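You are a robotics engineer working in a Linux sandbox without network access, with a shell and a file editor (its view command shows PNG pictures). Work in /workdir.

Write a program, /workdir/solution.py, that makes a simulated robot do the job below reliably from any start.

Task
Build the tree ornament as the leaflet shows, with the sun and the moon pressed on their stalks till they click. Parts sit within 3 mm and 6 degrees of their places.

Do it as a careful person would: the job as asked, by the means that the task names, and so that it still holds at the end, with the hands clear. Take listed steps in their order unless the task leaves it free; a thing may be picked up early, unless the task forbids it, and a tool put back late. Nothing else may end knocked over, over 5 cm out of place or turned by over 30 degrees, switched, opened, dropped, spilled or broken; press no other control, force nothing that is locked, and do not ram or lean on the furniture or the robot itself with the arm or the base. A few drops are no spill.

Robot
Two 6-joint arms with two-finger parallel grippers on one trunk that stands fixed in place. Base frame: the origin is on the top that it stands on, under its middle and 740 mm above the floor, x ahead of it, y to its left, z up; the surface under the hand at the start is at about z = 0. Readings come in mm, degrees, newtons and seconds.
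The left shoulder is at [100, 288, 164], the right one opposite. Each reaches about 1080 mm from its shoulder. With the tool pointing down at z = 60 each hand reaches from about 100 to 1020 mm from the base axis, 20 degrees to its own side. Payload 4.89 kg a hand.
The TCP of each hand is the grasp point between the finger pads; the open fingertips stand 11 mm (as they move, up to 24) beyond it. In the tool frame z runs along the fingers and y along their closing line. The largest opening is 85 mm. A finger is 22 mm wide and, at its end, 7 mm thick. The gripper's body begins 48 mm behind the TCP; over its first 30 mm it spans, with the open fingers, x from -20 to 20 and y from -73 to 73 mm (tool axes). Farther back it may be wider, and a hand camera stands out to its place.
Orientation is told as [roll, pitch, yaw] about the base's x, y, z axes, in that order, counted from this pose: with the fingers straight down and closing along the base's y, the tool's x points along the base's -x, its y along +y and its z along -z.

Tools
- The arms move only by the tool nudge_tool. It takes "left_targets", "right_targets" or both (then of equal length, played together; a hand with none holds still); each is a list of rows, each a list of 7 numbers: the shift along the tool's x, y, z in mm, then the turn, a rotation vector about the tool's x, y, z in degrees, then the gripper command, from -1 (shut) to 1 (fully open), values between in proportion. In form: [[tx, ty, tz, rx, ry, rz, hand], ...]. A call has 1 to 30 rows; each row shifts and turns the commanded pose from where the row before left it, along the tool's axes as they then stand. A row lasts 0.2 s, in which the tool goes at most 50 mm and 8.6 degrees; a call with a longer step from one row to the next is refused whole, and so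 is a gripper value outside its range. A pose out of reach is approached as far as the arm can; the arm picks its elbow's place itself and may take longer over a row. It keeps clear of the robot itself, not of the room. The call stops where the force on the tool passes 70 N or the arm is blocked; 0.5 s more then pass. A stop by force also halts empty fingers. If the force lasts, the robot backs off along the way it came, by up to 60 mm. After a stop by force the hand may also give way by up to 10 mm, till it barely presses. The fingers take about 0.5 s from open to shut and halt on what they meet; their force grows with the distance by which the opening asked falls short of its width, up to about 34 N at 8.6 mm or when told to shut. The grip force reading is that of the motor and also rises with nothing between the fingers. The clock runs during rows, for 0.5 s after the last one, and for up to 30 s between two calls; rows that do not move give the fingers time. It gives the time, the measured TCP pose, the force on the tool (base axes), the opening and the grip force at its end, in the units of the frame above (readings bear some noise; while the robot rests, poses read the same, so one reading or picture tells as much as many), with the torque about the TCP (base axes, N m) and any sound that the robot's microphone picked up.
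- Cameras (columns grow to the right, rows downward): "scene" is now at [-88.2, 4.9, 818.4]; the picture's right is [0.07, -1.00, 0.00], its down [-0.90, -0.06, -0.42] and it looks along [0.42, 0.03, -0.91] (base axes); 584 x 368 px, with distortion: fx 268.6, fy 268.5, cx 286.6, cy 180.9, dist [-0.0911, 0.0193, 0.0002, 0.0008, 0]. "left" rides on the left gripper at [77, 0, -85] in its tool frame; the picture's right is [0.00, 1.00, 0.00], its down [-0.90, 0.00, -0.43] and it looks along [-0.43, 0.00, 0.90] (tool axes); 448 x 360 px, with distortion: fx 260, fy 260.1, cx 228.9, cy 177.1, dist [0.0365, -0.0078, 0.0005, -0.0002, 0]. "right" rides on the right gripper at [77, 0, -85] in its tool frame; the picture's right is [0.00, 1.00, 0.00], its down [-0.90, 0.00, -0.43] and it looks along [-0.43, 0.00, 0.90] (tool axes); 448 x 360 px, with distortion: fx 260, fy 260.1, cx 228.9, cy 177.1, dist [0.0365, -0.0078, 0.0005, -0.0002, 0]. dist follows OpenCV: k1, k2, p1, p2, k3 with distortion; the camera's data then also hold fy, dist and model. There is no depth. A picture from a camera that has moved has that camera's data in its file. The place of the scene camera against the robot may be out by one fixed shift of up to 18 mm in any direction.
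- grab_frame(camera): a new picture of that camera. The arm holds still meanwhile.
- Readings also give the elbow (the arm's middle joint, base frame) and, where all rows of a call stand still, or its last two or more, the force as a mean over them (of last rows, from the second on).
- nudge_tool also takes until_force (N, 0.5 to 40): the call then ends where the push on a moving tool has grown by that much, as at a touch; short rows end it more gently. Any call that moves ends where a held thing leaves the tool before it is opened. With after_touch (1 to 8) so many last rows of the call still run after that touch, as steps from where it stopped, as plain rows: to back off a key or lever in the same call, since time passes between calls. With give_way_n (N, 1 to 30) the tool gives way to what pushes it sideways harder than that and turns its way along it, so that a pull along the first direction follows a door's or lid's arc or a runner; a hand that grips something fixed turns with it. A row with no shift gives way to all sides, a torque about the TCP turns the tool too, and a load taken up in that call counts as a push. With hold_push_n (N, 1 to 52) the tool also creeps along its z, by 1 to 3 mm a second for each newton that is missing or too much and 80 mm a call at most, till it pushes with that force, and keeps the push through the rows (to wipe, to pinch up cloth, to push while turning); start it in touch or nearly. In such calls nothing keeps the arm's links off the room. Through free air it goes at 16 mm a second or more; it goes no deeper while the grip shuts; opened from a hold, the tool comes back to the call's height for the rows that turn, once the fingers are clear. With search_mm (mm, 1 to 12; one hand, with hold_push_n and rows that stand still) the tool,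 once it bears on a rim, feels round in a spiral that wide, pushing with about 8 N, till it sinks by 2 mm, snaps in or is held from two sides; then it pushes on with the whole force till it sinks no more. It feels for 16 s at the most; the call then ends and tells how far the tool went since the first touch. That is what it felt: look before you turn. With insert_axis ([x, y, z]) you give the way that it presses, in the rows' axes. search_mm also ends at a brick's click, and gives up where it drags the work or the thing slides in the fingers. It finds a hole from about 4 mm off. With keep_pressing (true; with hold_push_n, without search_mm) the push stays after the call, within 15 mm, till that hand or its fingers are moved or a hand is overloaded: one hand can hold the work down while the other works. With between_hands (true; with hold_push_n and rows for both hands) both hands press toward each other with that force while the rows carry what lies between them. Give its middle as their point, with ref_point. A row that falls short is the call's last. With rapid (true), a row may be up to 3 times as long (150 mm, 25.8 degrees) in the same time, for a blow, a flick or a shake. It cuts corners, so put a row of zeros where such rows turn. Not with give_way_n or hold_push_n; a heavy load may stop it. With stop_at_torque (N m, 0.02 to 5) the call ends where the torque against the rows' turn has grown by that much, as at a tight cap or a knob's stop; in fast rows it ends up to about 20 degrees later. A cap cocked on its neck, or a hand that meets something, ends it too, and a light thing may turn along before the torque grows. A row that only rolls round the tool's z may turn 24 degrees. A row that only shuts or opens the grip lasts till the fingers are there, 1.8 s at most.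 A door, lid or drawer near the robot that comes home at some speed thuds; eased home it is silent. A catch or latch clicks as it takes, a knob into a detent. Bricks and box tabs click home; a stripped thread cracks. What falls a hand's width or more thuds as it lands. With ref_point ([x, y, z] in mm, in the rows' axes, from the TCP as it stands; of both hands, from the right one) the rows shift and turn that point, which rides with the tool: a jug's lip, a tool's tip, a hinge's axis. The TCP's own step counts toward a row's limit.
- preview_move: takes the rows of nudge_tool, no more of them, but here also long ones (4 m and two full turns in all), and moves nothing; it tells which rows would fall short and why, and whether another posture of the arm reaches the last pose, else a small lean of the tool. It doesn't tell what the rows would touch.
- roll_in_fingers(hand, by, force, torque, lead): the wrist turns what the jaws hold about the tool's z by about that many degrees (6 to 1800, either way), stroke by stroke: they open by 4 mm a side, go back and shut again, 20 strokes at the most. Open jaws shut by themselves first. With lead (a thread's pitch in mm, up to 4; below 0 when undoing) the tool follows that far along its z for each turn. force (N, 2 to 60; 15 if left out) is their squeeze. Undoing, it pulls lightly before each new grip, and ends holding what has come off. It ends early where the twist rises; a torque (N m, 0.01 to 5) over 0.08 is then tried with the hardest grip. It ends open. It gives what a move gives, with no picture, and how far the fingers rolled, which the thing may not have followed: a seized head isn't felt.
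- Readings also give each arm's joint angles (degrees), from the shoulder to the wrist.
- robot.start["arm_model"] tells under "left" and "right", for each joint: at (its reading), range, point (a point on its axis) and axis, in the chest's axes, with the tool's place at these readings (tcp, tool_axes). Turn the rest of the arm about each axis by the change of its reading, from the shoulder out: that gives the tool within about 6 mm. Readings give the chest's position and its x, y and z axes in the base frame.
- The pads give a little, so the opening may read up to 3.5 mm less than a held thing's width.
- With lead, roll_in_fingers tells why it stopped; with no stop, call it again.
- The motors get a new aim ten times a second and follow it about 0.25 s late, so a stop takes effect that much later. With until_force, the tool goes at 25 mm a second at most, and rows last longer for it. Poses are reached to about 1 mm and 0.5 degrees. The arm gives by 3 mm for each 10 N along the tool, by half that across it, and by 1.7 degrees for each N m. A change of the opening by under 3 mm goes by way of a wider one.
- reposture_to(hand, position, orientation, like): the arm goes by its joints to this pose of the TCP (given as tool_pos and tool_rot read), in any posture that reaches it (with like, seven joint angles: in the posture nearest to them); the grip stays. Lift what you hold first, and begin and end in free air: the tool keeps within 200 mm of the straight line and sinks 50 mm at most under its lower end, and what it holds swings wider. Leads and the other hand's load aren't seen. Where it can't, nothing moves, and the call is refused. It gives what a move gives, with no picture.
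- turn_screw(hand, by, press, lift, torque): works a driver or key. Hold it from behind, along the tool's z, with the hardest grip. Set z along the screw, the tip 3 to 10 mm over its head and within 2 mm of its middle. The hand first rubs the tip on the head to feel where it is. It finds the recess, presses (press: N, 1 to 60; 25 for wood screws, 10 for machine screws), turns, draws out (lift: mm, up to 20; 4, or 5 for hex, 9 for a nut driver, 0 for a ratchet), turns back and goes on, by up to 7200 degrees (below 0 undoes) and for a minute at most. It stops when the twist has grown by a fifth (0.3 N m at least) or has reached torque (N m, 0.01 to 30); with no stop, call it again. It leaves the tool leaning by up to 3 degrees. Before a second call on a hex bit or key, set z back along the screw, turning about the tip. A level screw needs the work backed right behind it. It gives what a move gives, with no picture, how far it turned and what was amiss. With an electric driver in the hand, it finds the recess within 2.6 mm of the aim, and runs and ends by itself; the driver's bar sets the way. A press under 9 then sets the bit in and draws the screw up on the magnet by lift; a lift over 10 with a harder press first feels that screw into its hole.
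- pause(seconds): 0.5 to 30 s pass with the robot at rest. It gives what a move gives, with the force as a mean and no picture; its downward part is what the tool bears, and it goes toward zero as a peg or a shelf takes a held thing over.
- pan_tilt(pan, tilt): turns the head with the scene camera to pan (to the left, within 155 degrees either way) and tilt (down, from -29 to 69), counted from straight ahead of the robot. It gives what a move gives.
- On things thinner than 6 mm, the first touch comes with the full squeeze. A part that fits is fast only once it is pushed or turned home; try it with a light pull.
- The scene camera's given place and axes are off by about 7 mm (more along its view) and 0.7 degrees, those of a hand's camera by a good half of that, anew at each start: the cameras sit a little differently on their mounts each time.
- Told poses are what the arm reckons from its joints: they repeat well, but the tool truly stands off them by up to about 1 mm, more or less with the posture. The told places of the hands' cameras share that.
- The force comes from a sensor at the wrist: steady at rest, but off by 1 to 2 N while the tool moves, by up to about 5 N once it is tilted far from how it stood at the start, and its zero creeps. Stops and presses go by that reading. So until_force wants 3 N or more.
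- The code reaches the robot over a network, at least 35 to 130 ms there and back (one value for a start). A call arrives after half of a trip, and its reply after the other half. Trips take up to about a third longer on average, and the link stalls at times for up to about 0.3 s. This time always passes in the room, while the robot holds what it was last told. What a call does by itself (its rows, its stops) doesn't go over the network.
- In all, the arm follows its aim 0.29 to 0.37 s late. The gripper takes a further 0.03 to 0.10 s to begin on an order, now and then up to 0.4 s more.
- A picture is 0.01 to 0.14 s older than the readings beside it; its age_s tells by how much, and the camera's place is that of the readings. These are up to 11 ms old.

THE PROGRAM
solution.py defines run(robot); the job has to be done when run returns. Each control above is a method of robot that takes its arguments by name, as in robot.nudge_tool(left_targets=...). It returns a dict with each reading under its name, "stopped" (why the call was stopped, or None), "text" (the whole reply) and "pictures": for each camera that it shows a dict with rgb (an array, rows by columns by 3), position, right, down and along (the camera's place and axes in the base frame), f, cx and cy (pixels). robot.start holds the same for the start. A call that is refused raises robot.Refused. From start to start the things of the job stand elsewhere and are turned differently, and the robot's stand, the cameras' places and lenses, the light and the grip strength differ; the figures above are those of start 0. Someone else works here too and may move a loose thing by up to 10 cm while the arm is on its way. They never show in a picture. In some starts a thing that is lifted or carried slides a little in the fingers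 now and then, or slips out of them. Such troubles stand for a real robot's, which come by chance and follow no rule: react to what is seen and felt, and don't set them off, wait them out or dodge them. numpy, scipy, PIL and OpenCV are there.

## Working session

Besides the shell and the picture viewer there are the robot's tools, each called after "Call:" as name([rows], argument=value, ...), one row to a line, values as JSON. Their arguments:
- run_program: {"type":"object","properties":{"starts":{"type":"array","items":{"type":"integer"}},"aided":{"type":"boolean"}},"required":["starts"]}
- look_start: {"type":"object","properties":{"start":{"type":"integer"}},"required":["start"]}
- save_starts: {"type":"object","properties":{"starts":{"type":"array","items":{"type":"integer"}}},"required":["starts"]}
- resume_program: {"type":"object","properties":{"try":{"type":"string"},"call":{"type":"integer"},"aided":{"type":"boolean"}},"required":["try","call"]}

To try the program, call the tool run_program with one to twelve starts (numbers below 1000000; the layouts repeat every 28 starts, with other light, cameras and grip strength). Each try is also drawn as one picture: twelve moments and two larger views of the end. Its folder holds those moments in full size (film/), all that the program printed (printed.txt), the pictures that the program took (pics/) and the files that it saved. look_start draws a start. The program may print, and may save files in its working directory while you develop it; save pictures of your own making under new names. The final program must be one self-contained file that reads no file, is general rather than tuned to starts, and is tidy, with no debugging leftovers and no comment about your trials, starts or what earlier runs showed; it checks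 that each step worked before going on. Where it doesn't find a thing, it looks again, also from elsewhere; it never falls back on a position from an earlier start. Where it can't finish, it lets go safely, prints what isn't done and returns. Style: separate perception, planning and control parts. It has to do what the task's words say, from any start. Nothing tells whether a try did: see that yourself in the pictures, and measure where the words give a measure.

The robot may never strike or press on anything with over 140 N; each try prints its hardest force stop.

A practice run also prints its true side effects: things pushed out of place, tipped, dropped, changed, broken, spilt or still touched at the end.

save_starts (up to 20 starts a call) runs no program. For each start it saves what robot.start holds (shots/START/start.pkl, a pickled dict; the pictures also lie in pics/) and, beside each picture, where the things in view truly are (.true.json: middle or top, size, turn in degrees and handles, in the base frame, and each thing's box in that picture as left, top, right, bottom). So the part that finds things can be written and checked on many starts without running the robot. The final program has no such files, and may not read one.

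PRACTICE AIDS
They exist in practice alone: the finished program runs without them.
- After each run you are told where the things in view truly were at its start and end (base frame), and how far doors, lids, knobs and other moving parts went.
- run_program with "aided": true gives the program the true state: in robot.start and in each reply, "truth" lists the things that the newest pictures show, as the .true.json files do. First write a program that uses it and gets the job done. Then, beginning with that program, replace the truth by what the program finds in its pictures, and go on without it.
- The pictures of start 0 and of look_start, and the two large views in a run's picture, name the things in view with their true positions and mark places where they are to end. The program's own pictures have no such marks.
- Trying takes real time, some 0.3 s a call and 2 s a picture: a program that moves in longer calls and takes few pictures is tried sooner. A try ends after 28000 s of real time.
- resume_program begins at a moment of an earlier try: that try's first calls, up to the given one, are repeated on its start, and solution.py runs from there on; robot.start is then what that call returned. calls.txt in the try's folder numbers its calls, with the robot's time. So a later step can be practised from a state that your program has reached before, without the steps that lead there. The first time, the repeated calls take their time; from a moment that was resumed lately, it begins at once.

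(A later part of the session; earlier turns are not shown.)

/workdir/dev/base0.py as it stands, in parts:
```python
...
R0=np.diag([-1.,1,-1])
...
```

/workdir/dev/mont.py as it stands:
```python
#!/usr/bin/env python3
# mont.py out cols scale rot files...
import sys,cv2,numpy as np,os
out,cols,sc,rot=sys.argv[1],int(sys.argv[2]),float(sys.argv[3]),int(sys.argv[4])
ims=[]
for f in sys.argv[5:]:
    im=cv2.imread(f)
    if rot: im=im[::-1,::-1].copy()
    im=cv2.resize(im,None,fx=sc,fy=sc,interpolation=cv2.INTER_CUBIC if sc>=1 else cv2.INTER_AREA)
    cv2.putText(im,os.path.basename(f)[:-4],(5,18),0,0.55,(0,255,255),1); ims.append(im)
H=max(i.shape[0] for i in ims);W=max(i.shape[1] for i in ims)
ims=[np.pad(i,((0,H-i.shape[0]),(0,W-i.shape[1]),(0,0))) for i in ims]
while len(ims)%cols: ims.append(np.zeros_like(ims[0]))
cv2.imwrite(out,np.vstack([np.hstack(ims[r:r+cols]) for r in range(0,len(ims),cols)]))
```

View /workdir/v/a.png

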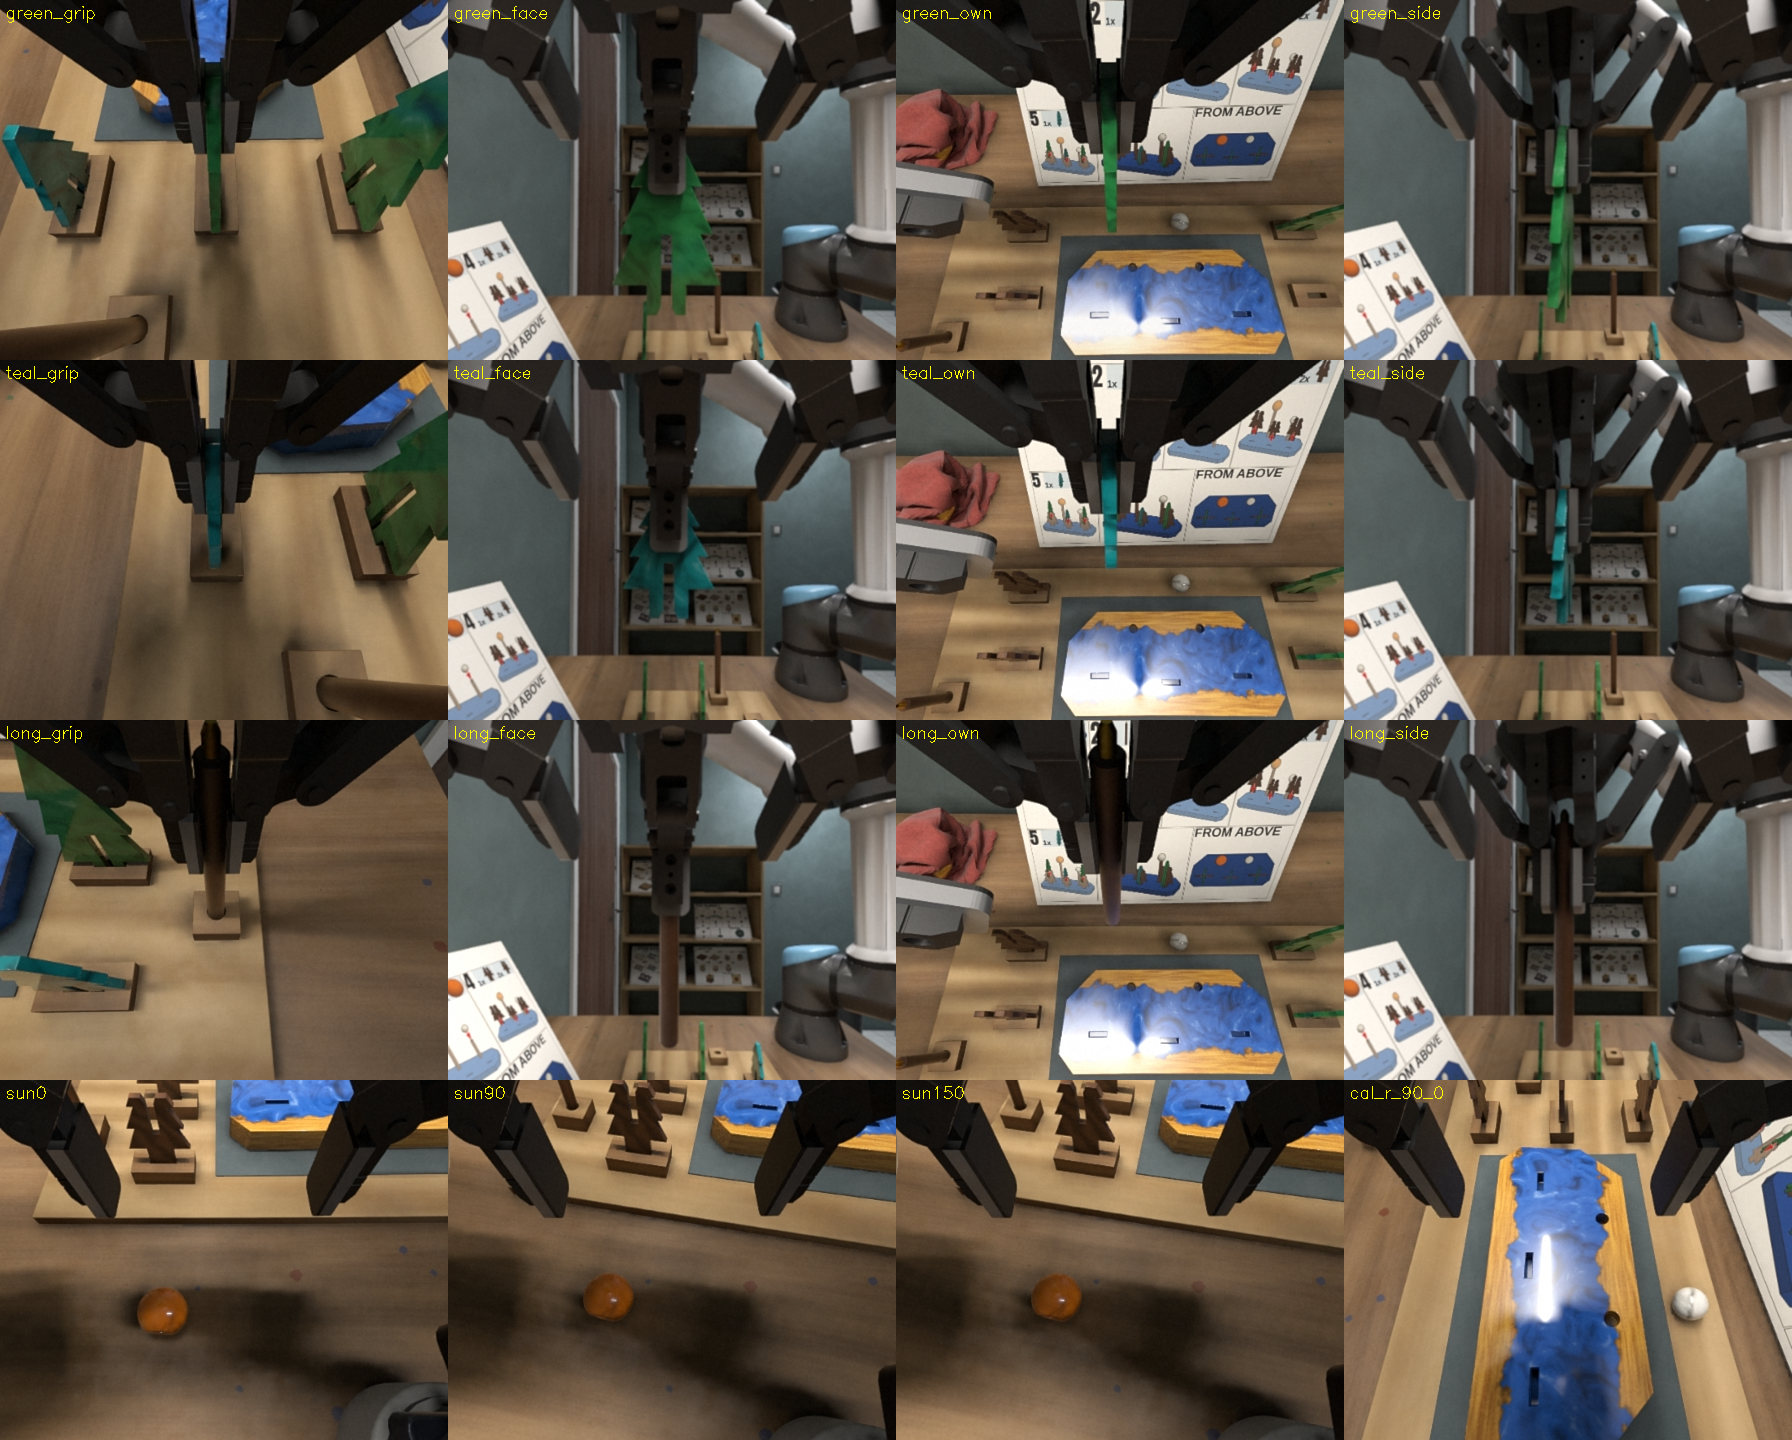

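```bash
cd /workdir; R=runs/005_start2; grep "^go" $R/printed.txt | sed -e 's/ M\[[^]]*\]//; s/pics=.*//; s/F\[[^]]*\]//' | sed -n '2,24p' | cut -c1-200;  grep "^go" $R/printed.txt | grep "op 1" | head -3 | cut -c1-170
dev/mont.py v/a.png 4 0.9 1 $R/cal_r*.png $R/cal_l*.png  $R/scene.png
```

```text
go right [315.1 -30.  162.7] n=1 -> t=25.0 [315.4, -30.0, 163.2] [-0.1, 0.0, 0.0]  op 85.3 gf 0.1 J[40.1, 0.1, 0.0, 117.9, 117.8, 90.0, 40.1] stop=None 
go right [303.6 -30.  130. ] n=2 -> t=27.3 [303.9, -29.8, 130.3] [0.1, -15.0, -0.1]  op 85.3 gf 0.0 J[46.9, 0.3, 0.0, 128.0, 138.7, 100.9, 46.0] stop=None 
go right [321.5 -45.5 162.7] n=6 -> t=30.2 [321.6, -45.5, 162.6] [0.2, 0.0, 45.1]  op 85.3 gf 0.0 J[37.9, -1.3, 0.0, 119.3, 118.0, 89.8, -7.2] stop=None 
go right [337.  -51.9 162.7] n=6 -> t=33.1 [336.7, -51.5, 163.1] [-0.1, -0.1, 89.9]  op 85.3 gf 0.0 J[36.2, -0.8, 0.0, 118.8, 118.2, 90.0, -53.7] stop=None 
go right [337.  -19.4 164.2] n=2 -> t=35.3 [336.3, -19.2, 164.0] [-0.1, 15.5, 90.3]  op 85.3 gf 0.0 J[45.0, 9.6, 0.0, 105.6, 104.2, 101.0, -44.2] stop=None 
go right [336.8 -29.8 164.6] n=17 -> t=40.5 [337.5, -29.9, 165.1] [-0.3, 10.2, -45.3]  op 85.3 gf 0.1 J[33.1, 1.1, 0.0, 116.5, 115.2, 80.1, 78.1] stop=None 
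go right [337.   -8.1 162.7] n=6 -> t=43.4 [337.0, -8.1, 163.0] [0.0, 0.2, -89.9]  op 85.3 gf 0.0 J[40.3, 4.1, 0.0, 113.7, 118.0, 89.8, 130.3] stop=None 
go right [337.2 -29.8 164.6] n=6 -> t=46.3 [337.3, -30.1, 164.8] [0.0, 10.0, -135.3]  op 85.3 gf 0.1 J[37.7, -2.4, 0.0, 123.6, 131.1, 88.8, 173.1] stop=None 
go right [250  50 220] n=17 -> t=51.4 [250.2, 50.5, 220.2] [0.0, -0.2, -0.2]  op 85.3 gf 0.1 J[52.7, 2.5, 0.0, 106.3, 108.9, 90.1, 53.0] stop=None 
go right [ 92.  150.  113.6] n=5 -> t=53.1 [121.8, 129.8, 133.8] [-0.1, 0.1, 0.3]  op 85.3 gf 0.1 J[69.5, 13.7, 0.0, 107.1, 120.7, 89.9, 69.2] stop=None 
go right [101.  141.  113.6] n=11 -> t=54.4 [119.6, 130.8, 130.5] [0.0, 0.1, 11.5]  op 85.3 gf 0.1 J[69.8, 14.0, 0.0, 107.2, 121.2, 89.9, 58.3] stop=None 
go right [108.8 145.5 113.6] n=17 -> t=55.4 [119.7, 130.7, 130.7] [0.0, 0.1, 11.5]  op 85.3 gf 0.0 J[69.8, 14.0, 0.0, 107.2, 121.1, 89.9, 58.3] stop=None 
go right [ 330 -240  300] n=11 -> t=58.4 [330.2, -239.3, 301.4] [-0.2, -0.3, 90.4]  op 85.3 gf 0.2 J[9.2, -27.7, 0.0, 117.3, 89.9, 89.7, -81.2] stop=None 
go left [400 200 330] n=8 -> t=60.7 [399.8, 199.8, 329.8] [0.2, -0.2, 0.0]  op 85.3 gf 0.0 J[13.7, -15.0, 0.0, 105.5, 90.6, 90.2, 13.8] stop=None 
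go left [315.1 -30.  162.7] n=7 -> t=63.0 [314.3, -30.6, 163.7] [0.1, 0.0, 0.0]  op 85.3 gf 0.2 J[45.6, 7.1, 0.0, 110.3, 117.3, 90.1, 45.6] stop=None 
go left [303.6 -30.  130. ] n=2 -> t=65.1 [303.8, -29.7, 130.2] [-0.2, -14.9, 0.1]  op 85.3 gf 0.1 J[51.9, 7.4, 0.0, 119.9, 136.8, 101.6, 51.0] stop=None 
go left [321.5 -14.5 162.7] n=6 -> t=68.1 [322.0, -14.6, 162.3] [-0.2, 0.0, -44.9]  op 85.3 gf 0.1 J[43.5, 5.7, 0.0, 112.0, 117.7, 89.8, -1.3] stop=None 
go left [337.   -8.1 162.7] n=6 -> t=71.0 [336.6, -8.7, 162.4] [-0.3, 0.0, -90.2]  op 85.3 gf 0.0 J[41.8, 6.1, 0.0, 111.5, 117.4, 89.8, -48.4] stop=None 
go left [336.8 -30.2 164.6] n=17 -> t=76.2 [337.0, -29.7, 164.6] [0.0, 9.9, 44.9]  op 85.3 gf 0.1 J[39.0, 7.4, 0.0, 110.0, 116.3, 80.2, 83.8] stop=None 
go left [337.  -51.9 162.7] n=6 -> t=79.1 [337.1, -52.8, 162.1] [0.0, -0.2, 90.0]  op 85.3 gf 0.0 J[45.5, 11.2, 0.0, 105.6, 116.7, 90.2, 135.5] stop=None 
go left [380 200 330] n=11 -> t=83.0 [378.0, 200.5, 329.2] [-0.2, 0.0, 0.3]  op 85.3 gf 0.2 J[14.2, -17.8, 0.0, 107.4, 89.6, 89.8, 14.5] stop=None 
go left [400.   90.2 363.1] n=13 -> t=86.4 [400.4, 90.7, 363.6] [0.3, -64.6, -90.1]  op 85.3 gf 0.1 J[-4.0, -20.9, 0.0, 122.7, 93.8, 25.6, -98.9] stop=None 
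go right [ 340 -240  250] n=2 -> t=88.0 [339.5, -239.6, 249.5] [0.2, 0.0, 89.8]  op 34.4 gf 0.0 J[9.1, -25.5, 0.0, 123.7, 98.0, 90.0, -80.7] stop=None 
go right [ 295 -325  120] n=1 -> t=150.5 [295.1, -324.8, 120.1] [0.0, 0.0, 0.1] F[-0.2, -0.2, -0.3] M[0.03, -0.02, 0.0] op 12.0 gf 29.1 J[-9.8, -35.7, 0.0, 147.7, 112.0, 
go right [ 295 -325  145] n=5 -> t=152.4 [294.7, -325.2, 145.2] [0.0, 0.0, 0.1] F[0.3, -0.3, -1.2] M[0.06, 0.05, 0.0] op 12.0 gf 29.3 J[-9.9, -37.8, 0.0, 144.5, 106.7, 90
go right [ 295 -325  300] n=4 -> t=153.9 [295.6, -324.8, 299.9] [-0.1, 0.0, -0.4] F[-0.5, 0.3, -1.0] M[-0.07, -0.09, -0.02] op 12.0 gf 29.1 J[-9.7, -39.9, 0.0, 122.3, 82.
```

View /workdir/v/a.png

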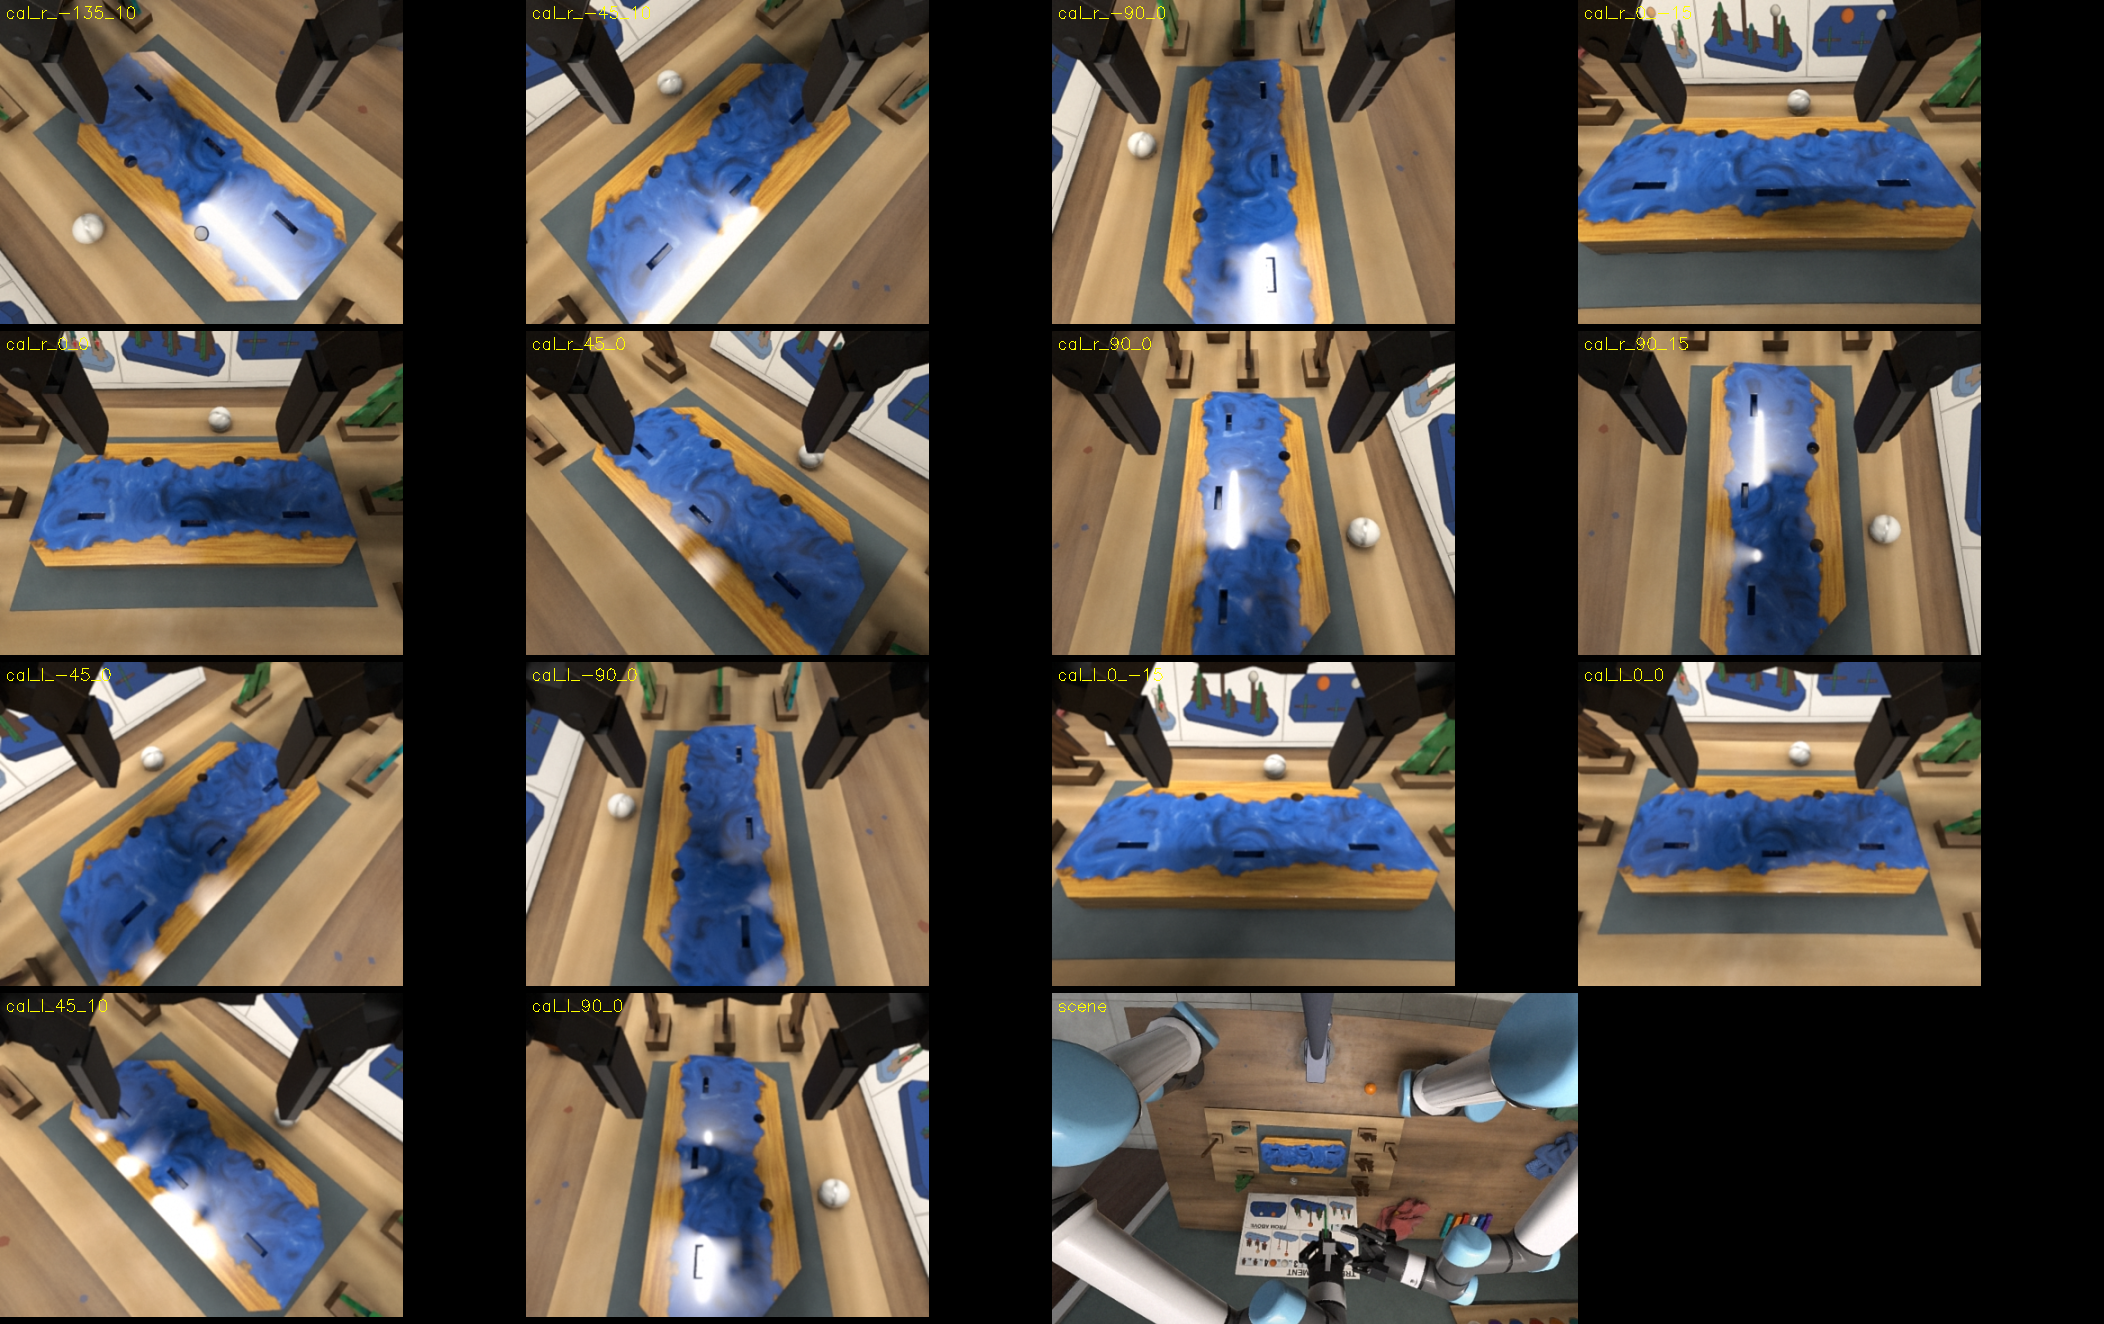

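```bash
cd /workdir; cat > dev/cam0.py <<'E'
import numpy as np, cv2, pickle, json, glob
from scipy.spatial.transform import Rotation as Rot
from scipy.optimize import least_squares
from scipy.ndimage import map_coordinates
class V:
    def __init__(s,p,name=''):
        s.name=name;s.rgb=p['rgb'];s.p0=np.array(p['position'],float);R=np.array([p['right'],p['down'],p['along']]).T
        s.R0=Rot.from_matrix(R).as_matrix();s.f=np.array([p['f'],p['fy']]);s.c=np.array([p['cx'],p['cy']]);s.d=np.array(p['dist']);s.set(np.zeros(6))
    def set(s,m): s.p=s.p0+s.R0@m[:3]; s.R=s.R0@Rot.from_rotvec(m[3:6],degrees=True).as_matrix(); s.m=m; return s
    def proj(s,P):
        q=(np.asarray(P)-s.p)@s.R; x=q[...,0]/q[...,2];y=q[...,1]/q[...,2];r=x*x+y*y;k1,k2,p1,p2,k3=s.d
        f=s.f
        if len(s.m)>6: f=f*(1+s.m[6]/100); k1=k1+s.m[7]/100
        g=1+r*(k1+r*k2)
        return np.stack([x*g+2*p1*x*y+p2*(r+2*x*x),y*g+p1*(r+2*y*y)+2*p2*x*y],-1)*f+s.c
    def ray(s,uv):
        K=np.array([[s.f[0],0,s.c[0]],[0,s.f[1],s.c[1]],[0,0,1]])
        q=cv2.undistortPoints(np.asarray(uv,float).reshape(-1,1,2),K,s.d).reshape(-1,2)
        return np.c_[q,np.ones(len(q))]@s.R.T
    def ortho(s,o,u,v,W,H,sc):
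        a,b=np.meshgrid((np.arange(W*sc)+.5)/sc-W/2,(np.arange(H*sc)+.5)/sc-H/2)
        uv=s.proj(np.array(o)+a[...,None]*u+b[...,None]*v).astype(np.float32)
        return cv2.remap(s.rgb,uv[...,0],uv[...,1],cv2.INTER_CUBIC)
def load(f):
    o=pickle.load(open(f,'rb')); (c,p),=o['pictures'].items(); return V(p,c)
def loadpng(f):
    p=json.load(open(f[:-4]+'.json')); p['rgb']=cv2.imread(f)[...,::-1].copy(); return V(p,f.split('_')[-1][:-4])
def grid(im,W,H,sc,step=10):
    im=np.ascontiguousarray(im[...,::-1]); o=im.copy()
    for a in range(-(W//2//step)*step,W//2,step):
        x=int((a+W/2)*sc); cv2.line(o,(x,0),(x,H*sc),(255,255,255),1); cv2.putText(im,str(a),(x-8,10),0,.35,(0,255,255))
    for a in range(-(H//2//step)*step,H//2,step):
        y=int((a+H/2)*sc); cv2.line(o,(0,y),(W*sc,y),(255,255,255),1); cv2.putText(im,str(a),(0,y+3),0,.35,(0,255,255))
    return cv2.addWeighted(im,.8,o,.2,0)
E
cat > dev/t1.py <<'E'
from cam0 import *
v=loadpng('../runs/004_start0/pics/028_right.png')
cv2.imwrite('../v/a.png',grid(v.ortho([235,20,40],np.array([0,-1,0]),np.array([-1,0,0]),320,190,4),320,190,4))
for uv in ([448-1-44,360-1-81],[448-1-390,360-1-83.5],[448-1-44,360-1-286.5],[448-1-390,360-1-286.5]):
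    r=v.ray(uv)[0]; print(v.p+r*(16-v.p[2])/r[2]-[235,20,0])
E
cd dev; python3 t1.py
```

```text
[ 96.08078761 160.28490138  16.        ]
[  93.98886099 -159.36773592   16.        ]
[-93.07868656 159.94611177  16.        ]
[ -93.57625959 -158.83256661   16.        ]
```

View /workdir/v/a.png

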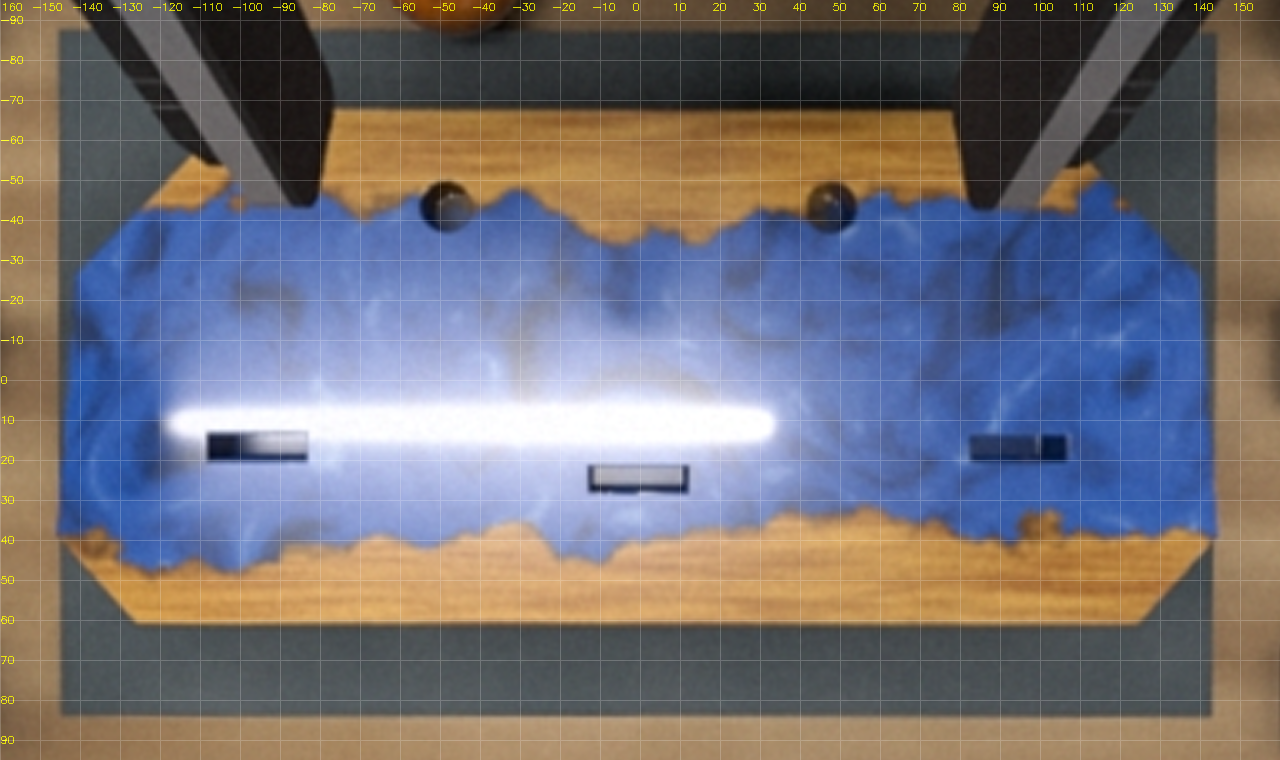

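```bash
cd /workdir/dev; cat >> cam0.py <<'E'
def poly(pts,step=3,closed=True,margin=1.0):
    pts=np.array(pts,float); P=[];T=[]
    for a,b in zip(pts,np.roll(pts,-1,0) if closed else pts[1:]):
        L=np.linalg.norm(b-a); n=step if step<0 else max(1,int(round(L/step))); n=abs(n)
        t=(np.arange(n)+.5)/n; t=(margin+t*(L-2*margin))/L
        P.append(a+t[:,None]*(b-a));T.append(np.tile((b-a)/L,(n,1)))
    return np.vstack(P),np.vstack(T)
def circ(c,r,n=16):
    a=np.arange(n)*2*np.pi/n; return np.array(c)+r*np.c_[np.cos(a),np.sin(a),0*a],np.c_[-np.sin(a),np.cos(a),0*a]
def edges(v,P,T,reach,mask=None,minstr=4):
    uv=v.proj(P); t=v.proj(P+0.1*T)-uv; t/=np.linalg.norm(t,axis=1)[:,None]+1e-9; n=np.c_[-t[:,1],t[:,0]]
    s=np.arange(-reach-1,reach+1.01,.25)
    if not hasattr(v,'im'): v.im=cv2.GaussianBlur(v.rgb.astype(np.float32),(0,0),.6)
    pr=0
    for k in(-1,0,1):
        q=(uv[:,None]+s[None,:,None]*n[:,None]+k*t[:,None]).astype(np.float32)
        pr=pr+cv2.remap(v.im,q[...,0],q[...,1],cv2.INTER_CUBIC)/3
    g=np.linalg.norm(pr[:,6:]-pr[:,:-6],axis=2)/1.5; s=s[3:-3]
    pk=(g[:,1:-1]>=g[:,2:])&(g[:,1:-1]>=g[:,:-2])
    i=np.argmax(pk*g[:,1:-1]*np.exp(-.5*(s[1:-1]/reach)**2),1)+1; r=np.arange(len(i))
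    a,b,c=g[r,i-1],g[r,i],g[r,i+1]; off=s[i]+.25*np.clip(.5*(a-c)/(a-2*b+c-1e-9),-1,1)
    H,W=v.rgb.shape[:2]
    ok=pk[r,i-1]&(b>minstr)&(uv[:,0]>reach+2)&(uv[:,0]<W-reach-3)&(uv[:,1]>reach+2)&(uv[:,1]<H-reach-3)
    if mask is not None: ok&=mask[np.clip(uv[:,1].astype(int),0,H-1),np.clip(uv[:,0].astype(int),0,W-1)]==0
    return uv+off[:,None]*n,n,ok
FM=np.zeros((360,448),np.uint8)
cv2.fillPoly(FM,[np.array([[0,300],[105,208],[150,208],[160,250],[125,360],[0,360]]),np.array([[448,290],[355,208],[310,208],[300,250],[335,360],[448,360]]),np.array([[0,335],[448,335],[448,360],[0,360]])],1)
E
cat > t2.py <<'E'
from cam0 import *
import sys
np.set_printoptions(precision=2,suppress=True,linewidth=200)
names='fx fy cx cy dx dy bx by hx hy hr s1x s1y s0x sl sw mx my mz z'.split()
g0=np.array([-62,125,-40,145,26,140,66,100,42,48,6.5,-18,95,-26,12.5,3.5,95,160,16,40.])
def model(g):
    fx,fy,cx,cy,dx,dy,bx,by,hx,hy,hr,s1x,s1y,s0x,sl,sw,mx,my,mz,z=g
    o=[(fx,fy),(cx,cy),(dx,dy),(bx,by)];o=[(x,y,z) for x,y in o]+[(x,-y,z) for x,y in o[::-1]]
    L=[poly(o,-20),circ((hx,hy,z),hr),circ((hx,-hy,z),hr)]
    for x,y in((s1x,s1y),(s1x,-s1y),(s0x,0)): L.append(poly([(x-sw,y-sl,z),(x+sw,y-sl,z),(x+sw,y+sl,z),(x-sw,y+sl,z)],-5,margin=1.5))
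    L.append(poly([(-mx,-my,mz),(mx,-my,mz),(mx,my,mz),(-mx,my,mz)],-30))
    return np.vstack([a for a,b in L]),np.vstack([b for a,b in L]),np.array(o)[:,:2]
fs=sorted(glob.glob('../runs/005_start2/cal_*.pkl')); vs=[load(f) for f in fs]
def un(x): return {'left':x[:8],'right':x[8:16]},{'left':x[16:20],'right':x[20:24]},x[24:]
def world(P,b): return P@Rot.from_euler('z',b[2],degrees=True).as_matrix().T+[335+b[0],-30+b[1],b[3]]
for lens in (1e-3,2):
  x=np.r_[np.zeros(24),g0]; x0=x.copy()
  sig=np.r_[[4,4,4,.6,.6,.6,lens,lens]*2,[5,5,2,2]*2,np.ones(19)*3,.001]
  for reach in(10,6,3,2,2):
    m,b,g=un(x);P,T,o=model(g);obs=[]
    for v in vs:
        v.set(m[v.name]);W=world(P,b[v.name]);q,n,ok=edges(v,W,T,reach,FM)
        ou=v.proj(world(np.c_[o,np.full(8,40)],b[v.name])).astype(np.float32)
        ok&=np.array([p[2]>30 or cv2.pointPolygonTest(ou,tuple(map(float,u)),True)<-reach-3 for p,u in zip(P,v.proj(W))])
        obs.append((q,n,ok))
    def res(x,split=False):
        m,b,g=un(x);P,T,_=model(g)
        r=[((v.set(m[v.name]).proj(world(P[ok],b[v.name]))-q[ok])*n[ok]).sum(1) for v,(q,n,ok) in zip(vs,obs)]
        return r if split else np.concatenate(r+[(x-x0)/sig*.3])
    x=least_squares(res,x,loss='cauchy',f_scale=reach/6,x_scale=sig,max_nfev=12).x
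  m,b,g=un(x);print(m,b);print(dict(zip(names,g.round(2).tolist())));print([round(float(np.median(abs(r))),2) for r in res(x,True)])
  if lens<1:
    pickle.dump(m,open('m2.pkl','wb'))
    P,T,_=model(g)
    for f,v,(q,n,ok) in zip(fs,vs,obs):
        r=least_squares(lambda d:((v.set(m[v.name]).proj(world(P[ok],d))-q[ok])*n[ok]).sum(1),b[v.name],loss='cauchy',f_scale=.3);print(f[-18:],r.x,np.median(abs(r.fun)).round(2))
E
python3 t2.py
```

```text
{'left': array([ 1.37,  0.8 , -7.39, -0.04, -0.28, -0.58, -0.  , -0.  ]), 'right': array([-1.21, -0.13,  2.1 , -0.37, -0.2 ,  0.42,  0.  ,  0.  ])} {'left': array([0.09, 0.74, 0.2 , 0.23]), 'right': array([0.62, 0.58, 0.08, 0.18])}
{'fx': -62.05, 'fy': 125.25, 'cx': -39.98, 'cy': 144.94, 'dx': 24.88, 'dy': 140.07, 'bx': 66.08, 'by': 100.11, 'hx': 42.0, 'hy': 48.06, 'hr': 6.16, 's1x': -18.08, 's1y': 95.1, 's0x': -26.11, 'sl': 12.28, 'sw': 3.29, 'mx': 95.22, 'my': 160.4, 'mz': 15.25, 'z': 40.0}
[0.19, 0.21, 0.19, 0.16, 0.13, 0.19, 0.13, 0.1, 0.19, 0.15, 0.21, 0.13, 0.21, 0.19]
t2/cal_l_-45_0.pkl [0.2  0.63 0.17 0.11] 0.13
t2/cal_l_-90_0.pkl [-0.01  0.86  0.19  0.46] 0.18
t2/cal_l_0_-15.pkl [0.12 0.8  0.26 0.22] 0.17
art2/cal_l_0_0.pkl [0.02 0.8  0.23 0.25] 0.16
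t2/cal_l_45_10.pkl [0.06 0.83 0.18 0.34] 0.13
rt2/cal_l_90_0.pkl [0.2  0.59 0.12 0.15] 0.17
/cal_r_-135_10.pkl [0.55 0.49 0.13 0.29] 0.09
2/cal_r_-45_10.pkl [0.6  0.53 0.06 0.21] 0.09
t2/cal_r_-90_0.pkl [ 0.63  0.66  0.06 -0.05] 0.14
t2/cal_r_0_-15.pkl [0.6  0.61 0.1  0.25] 0.14
art2/cal_r_0_0.pkl [0.62 0.85 0.07 0.15] 0.12
rt2/cal_r_45_0.pkl [0.61 0.46 0.04 0.27] 0.1
rt2/cal_r_90_0.pkl [0.78 0.77 0.03 0.14] 0.15
t2/cal_r_90_15.pkl [0.59 0.44 0.11 0.05] 0.14
{'left': array([ 1.3 ,  1.01, -7.31, -0.01, -0.26, -0.6 , -0.35, -0.11]), 'right': array([-1.23,  0.03,  1.6 , -0.34, -0.2 ,  0.42, -0.13,  0.2 ])} {'left': array([0.07, 0.74, 0.23, 0.47]), 'right': array([0.61, 0.58, 0.09, 0.28])}
{'fx': -62.2, 'fy': 125.5, 'cx': -40.1, 'cy': 145.28, 'dx': 24.93, 'dy': 140.39, 'bx': 66.25, 'by': 100.35, 'hx': 42.11, 'hy': 48.19, 'hr': 6.18, 's1x': -18.12, 's1y': 95.33, 's0x': -26.18, 'sl': 12.31, 'sw': 3.3, 'mx': 95.45, 'my': 160.78, 'mz': 15.22, 'z': 40.0}
[0.19, 0.2, 0.19, 0.15, 0.13, 0.19, 0.13, 0.09, 0.18, 0.16, 0.21, 0.13, 0.22, 0.17]
```

```bash
cd /workdir/dev; cat > t3.py <<'E'
from cam0 import *
m=pickle.load(open('m2.pkl','rb'))
ims=[]
for n,z in(('green',112.9),('teal',80),('long',120)):
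    v=load(f'../runs/005_start2/{n}_face.pkl').set(m['left'])
    im=v.ortho([400,48 if n!='long' else 45,350-(z-14)+50],np.array([1,0,0]),np.array([0,0,-1]),80,130,6)
    im=(255*(im/255)**.6).astype(np.uint8)
    ims.append(grid(im,80,130,6))
v=loadpng('../runs/004_start0/pics/038_left.png')
im=v.ortho([332,230,64],np.array([0,-1,0]),np.array([0,0,-1]),80,130,6);ims.append(grid((255*(im/255)**.6).astype(np.uint8),80,130,6))
cv2.imwrite('../v/a.png',np.hstack(ims))
E
python3 t3.py
```

```text
(no output)
```

View /workdir/v/a.png

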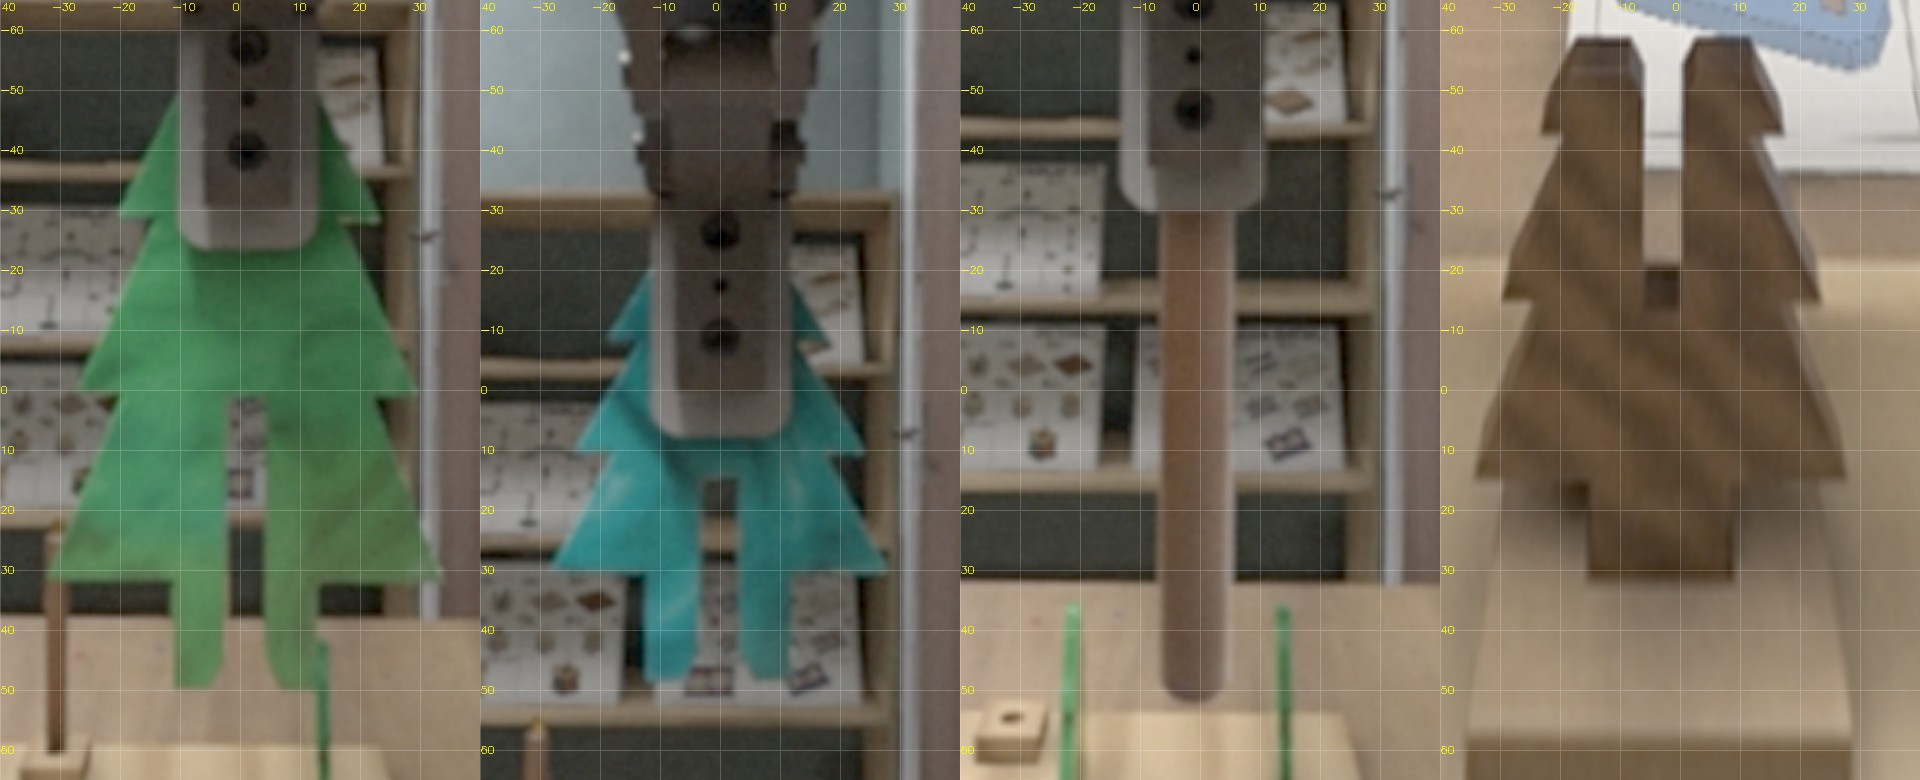

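```bash
cd /workdir; cat > dev/base1.py <<'E'
import numpy as np, cv2, time, pickle
from scipy.spatial.transform import Rotation as Rot
np.set_printoptions(precision=1,suppress=True,linewidth=200)
LOG=open('log.txt','w')
def log(*a): print(*a,file=LOG,flush=True)
R0=np.diag([-1.,1,-1])
def rpy(r,p,y): return Rot.from_euler('xyz',[r,p,y],degrees=True).as_matrix()@R0
STD=('time','left_','right_','chest','head','left joints','right joints')
class Bot:
    def __init__(s,robot):
        s.r=robot; s.last=dict(robot.start); s.grip={'left':1.,'right':1.}; s.n=0; s.watch=None
        s.cmd={h:s.pose(h) for h in s.grip}
    def up(s,o,h=None,tag=''):
        s.last.update(o); s.n+=1
        if h:
            ex=[l for l in o['text'].split('\n') if not l.startswith(STD)]
            w=''
            if s.watch:
                p,R=s.pose(h); c=[t for t in o.get('truth',[]) if t['name'].startswith(s.watch)]
                if c:
                    t=min(c,key=lambda t:np.linalg.norm(t['centre']-p)); w=f"T{t['centre']} y{t['yaw']} t{t['tilt']} rel{R.T@(t['centre']-p)}"
            log(s.n,tag,h[0],o['time'],o[h+'_tool_pos'],o[h+'_tool_rot'],'F',o[h+'_ft_force'],'op',o[h+'_opening'],o[h+'_grip_force'],w,*ex)
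        return o
    def pose(s,h): return np.array(s.last[h+'_tool_pos']),rpy(*s.last[h+'_tool_rot'])
    def rows(s,h,way,step=45,turn=8.4):
        p0,R_0=s.cmd[h]; out=[]
        for p,R in way:
            p=np.array(p,float); d=p-p0; rv=Rot.from_matrix(R_0.T@R).as_rotvec(degrees=True)
            n=int(max(1,np.ceil(np.linalg.norm(d)/step),np.ceil(np.linalg.norm(rv)/turn)))
            for i in range(n):
                Ri=R_0@Rot.from_rotvec(rv*i/n,degrees=True).as_matrix()
                out.append([*map(float,Ri.T@d/n),*map(float,rv/n),s.grip[h]])
            p0,R_0=p,R
        return out
    def can(s,h,way):
        t=time.time();o=s.r.preview_move(**{h+'_targets':s.rows(h,way,2000,170)}); 
        ok='every row is in reach' in o['text']
        log('preview',h,round(time.time()-t,2),o['text'][:110]); return ok
    def way(s,h,way,grip=None,step=45,still=0,tag='',**k):
        if grip is not None: s.grip[h]=grip
        rows=s.rows(h,way,step)+[[0,0,0,0,0,0,s.grip[h]]]*still
        for i in range(0,len(rows),30):
            o=s.up(s.r.nudge_tool(**{h+'_targets':rows[i:i+30]},**k),h,tag)
            if o['stopped']: break
        s.cmd[h]=(np.array(way[-1][0],float),way[-1][1])
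        if o['stopped'] or k.get('hold_push_n') or np.linalg.norm(s.pose(h)[0]-s.cmd[h][0])>4: s.cmd[h]=s.pose(h)
        return o
    def go(s,h,p=None,R=None,**k): return s.way(h,[(s.cmd[h][0] if p is None else p,s.cmd[h][1] if R is None else R)],**k)
    def pic(s,c,name=None):
        o=s.up(s.r.grab_frame(camera=c))
        if name: pickle.dump(dict(s.last,pictures=o['pictures']),open(f'{name}.pkl','wb'))
        return o
E
cat dev/base1.py - > solution.py <<'E'
Z=np.array([0,0,1.])
PARK={'left':[380,480,330],'right':[380,-480,330]}
def run(robot):
    b=Bot(robot)
    for h in PARK: b.way(h,[(b.pose(h)[0]*[1,1,0]+[0,0,340],rpy(0,0,0)),(PARK[h],rpy(0,0,0))])
    b.pic('scene')
    def tr(n): return sorted([t for t in b.last['truth'] if t['name'].startswith(n)],key=lambda t:t['centre'][0])
    B=np.array(tr('teal')[0]['centre'])*[1,1,0]+[90,210,0]
    log([(t['name'],t['centre'],t['tilt']) for t in b.last['truth'] if 'ball' in t['name']])
    cur=[None]
    def job(name,src,dst,gz,yaws,dyaw,hands,depth,op,ball=False):
        log('=====',name); b.watch=name
        src=np.array(src,float)+Z*gz; dst=B+dst+Z*gz; H=max(150+gz,dst[2]+depth+30) if not ball else 215
        up=lambda p:np.array([p[0],p[1],H])
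        for h,yaw in [(h,y) for h in hands for y in yaws]:
            if cur[0] not in(None,h): b.way(cur[0],[(b.pose(cur[0])[0]*[1,1,0]+[0,0,300],b.cmd[cur[0]][1]),(PARK[cur[0]],rpy(0,0,0))],tag='park'); cur[0]=None
            R=rpy(0,0,yaw);R2=rpy(0,0,yaw if dyaw is None else dyaw)
            if b.can(h,[(up(src),R),(src,R),(up(src),R),(up(dst),R2),(dst,R2)]): break
        else: log('no way'); return
        cur[0]=h; g=op/42.5-1
        b.way(h,[(up(src),R),(src+Z*20,R)],grip=g,tag='over'); b.go(h,src,step=7,until_force=8,tag='down'); b.go(h,grip=-1,tag='shut')
        off=R.T@(b.pose(h)[0]-src); dst=dst+R2@(off*[1,0,1])
        b.go(h,src+Z*24,step=8,tag='lift'); b.go(h,up(src),tag='up'); b.go(h,up(dst),R2,tag='carry'); o=b.go(h,dst+Z*(depth+6),R2,tag='hover',still=1)
        if o[h+'_opening']<3: log('LOST'); b.pic('scene'); b.go(h,up(dst)); return
        o=b.go(h,dst-Z*4,step=3,until_force=5,tag='insert')
        if b.pose(h)[0][2]>dst[2]+2 and not ball: b.go(h,still=2,hold_push_n=8,search_mm=3,tag='search')
        if ball:
            for k in range(8):
                o=b.go(h,b.cmd[h][0]-Z*1.5,tag='press')
                if 'click' in o['text']: break
        b.go(h,grip=g,tag='open'); b.go(h,b.cmd[h][0]*[1,1,0]+Z*260,tag='away')
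    job('long',B+[-40,-295,14],[42,48,22],115,(0,90,-90),0,('right','left'),18,30)
    job('short wal',B+[-40,295,14],[42,-48,22],80,(0,-90,90),-90,('left','right'),18,30)
    for n,hy,top in(('orange',48,22+144),('white',-48,22+104)):
        t=tr(n)
        if t and t[0]['tilt']<3:
            c=np.array(t[0]['centre']); r=c-B
            if abs(r[1])<130 or r[0]<-150: job(n,[c[0],c[1],t[0]['foot_top_z'][0]],[42,hy,top-12],28,(0,90,-90,135,-135),90,('left','right') if c[1]>0 else('right','left'),12,55,True)
    job('tall',B+[5,210,14],[-18,-95,23],96,(-90,90),None,('left','right'),17,26)
    job('short woo',B+[-90,210,14],[-26,0,23],72,(-90,90),None,('left','right'),17,26)
    job('tall',B+[100,210,14],[-18,95,23],96,(-90,90),None,('left','right'),17,26)
    job('green',B+[5,-210,14],[-18,95,40],112,(90,-90),0,('right','left'),88,26)
    job('teal',B+[-90,-210,14],[-26,0,40],88,(90,-90),0,('right','left'),62,26)
    job('green',B+[100,-210,14],[-18,-95,40],115,(90,-90),0,('right','left'),88,26)
    b.go(cur[0],B+[-60,0,200],rpy(0,-25,0),grip=1); b.pic(cur[0],'end')
E
```

```text
(no output)
```

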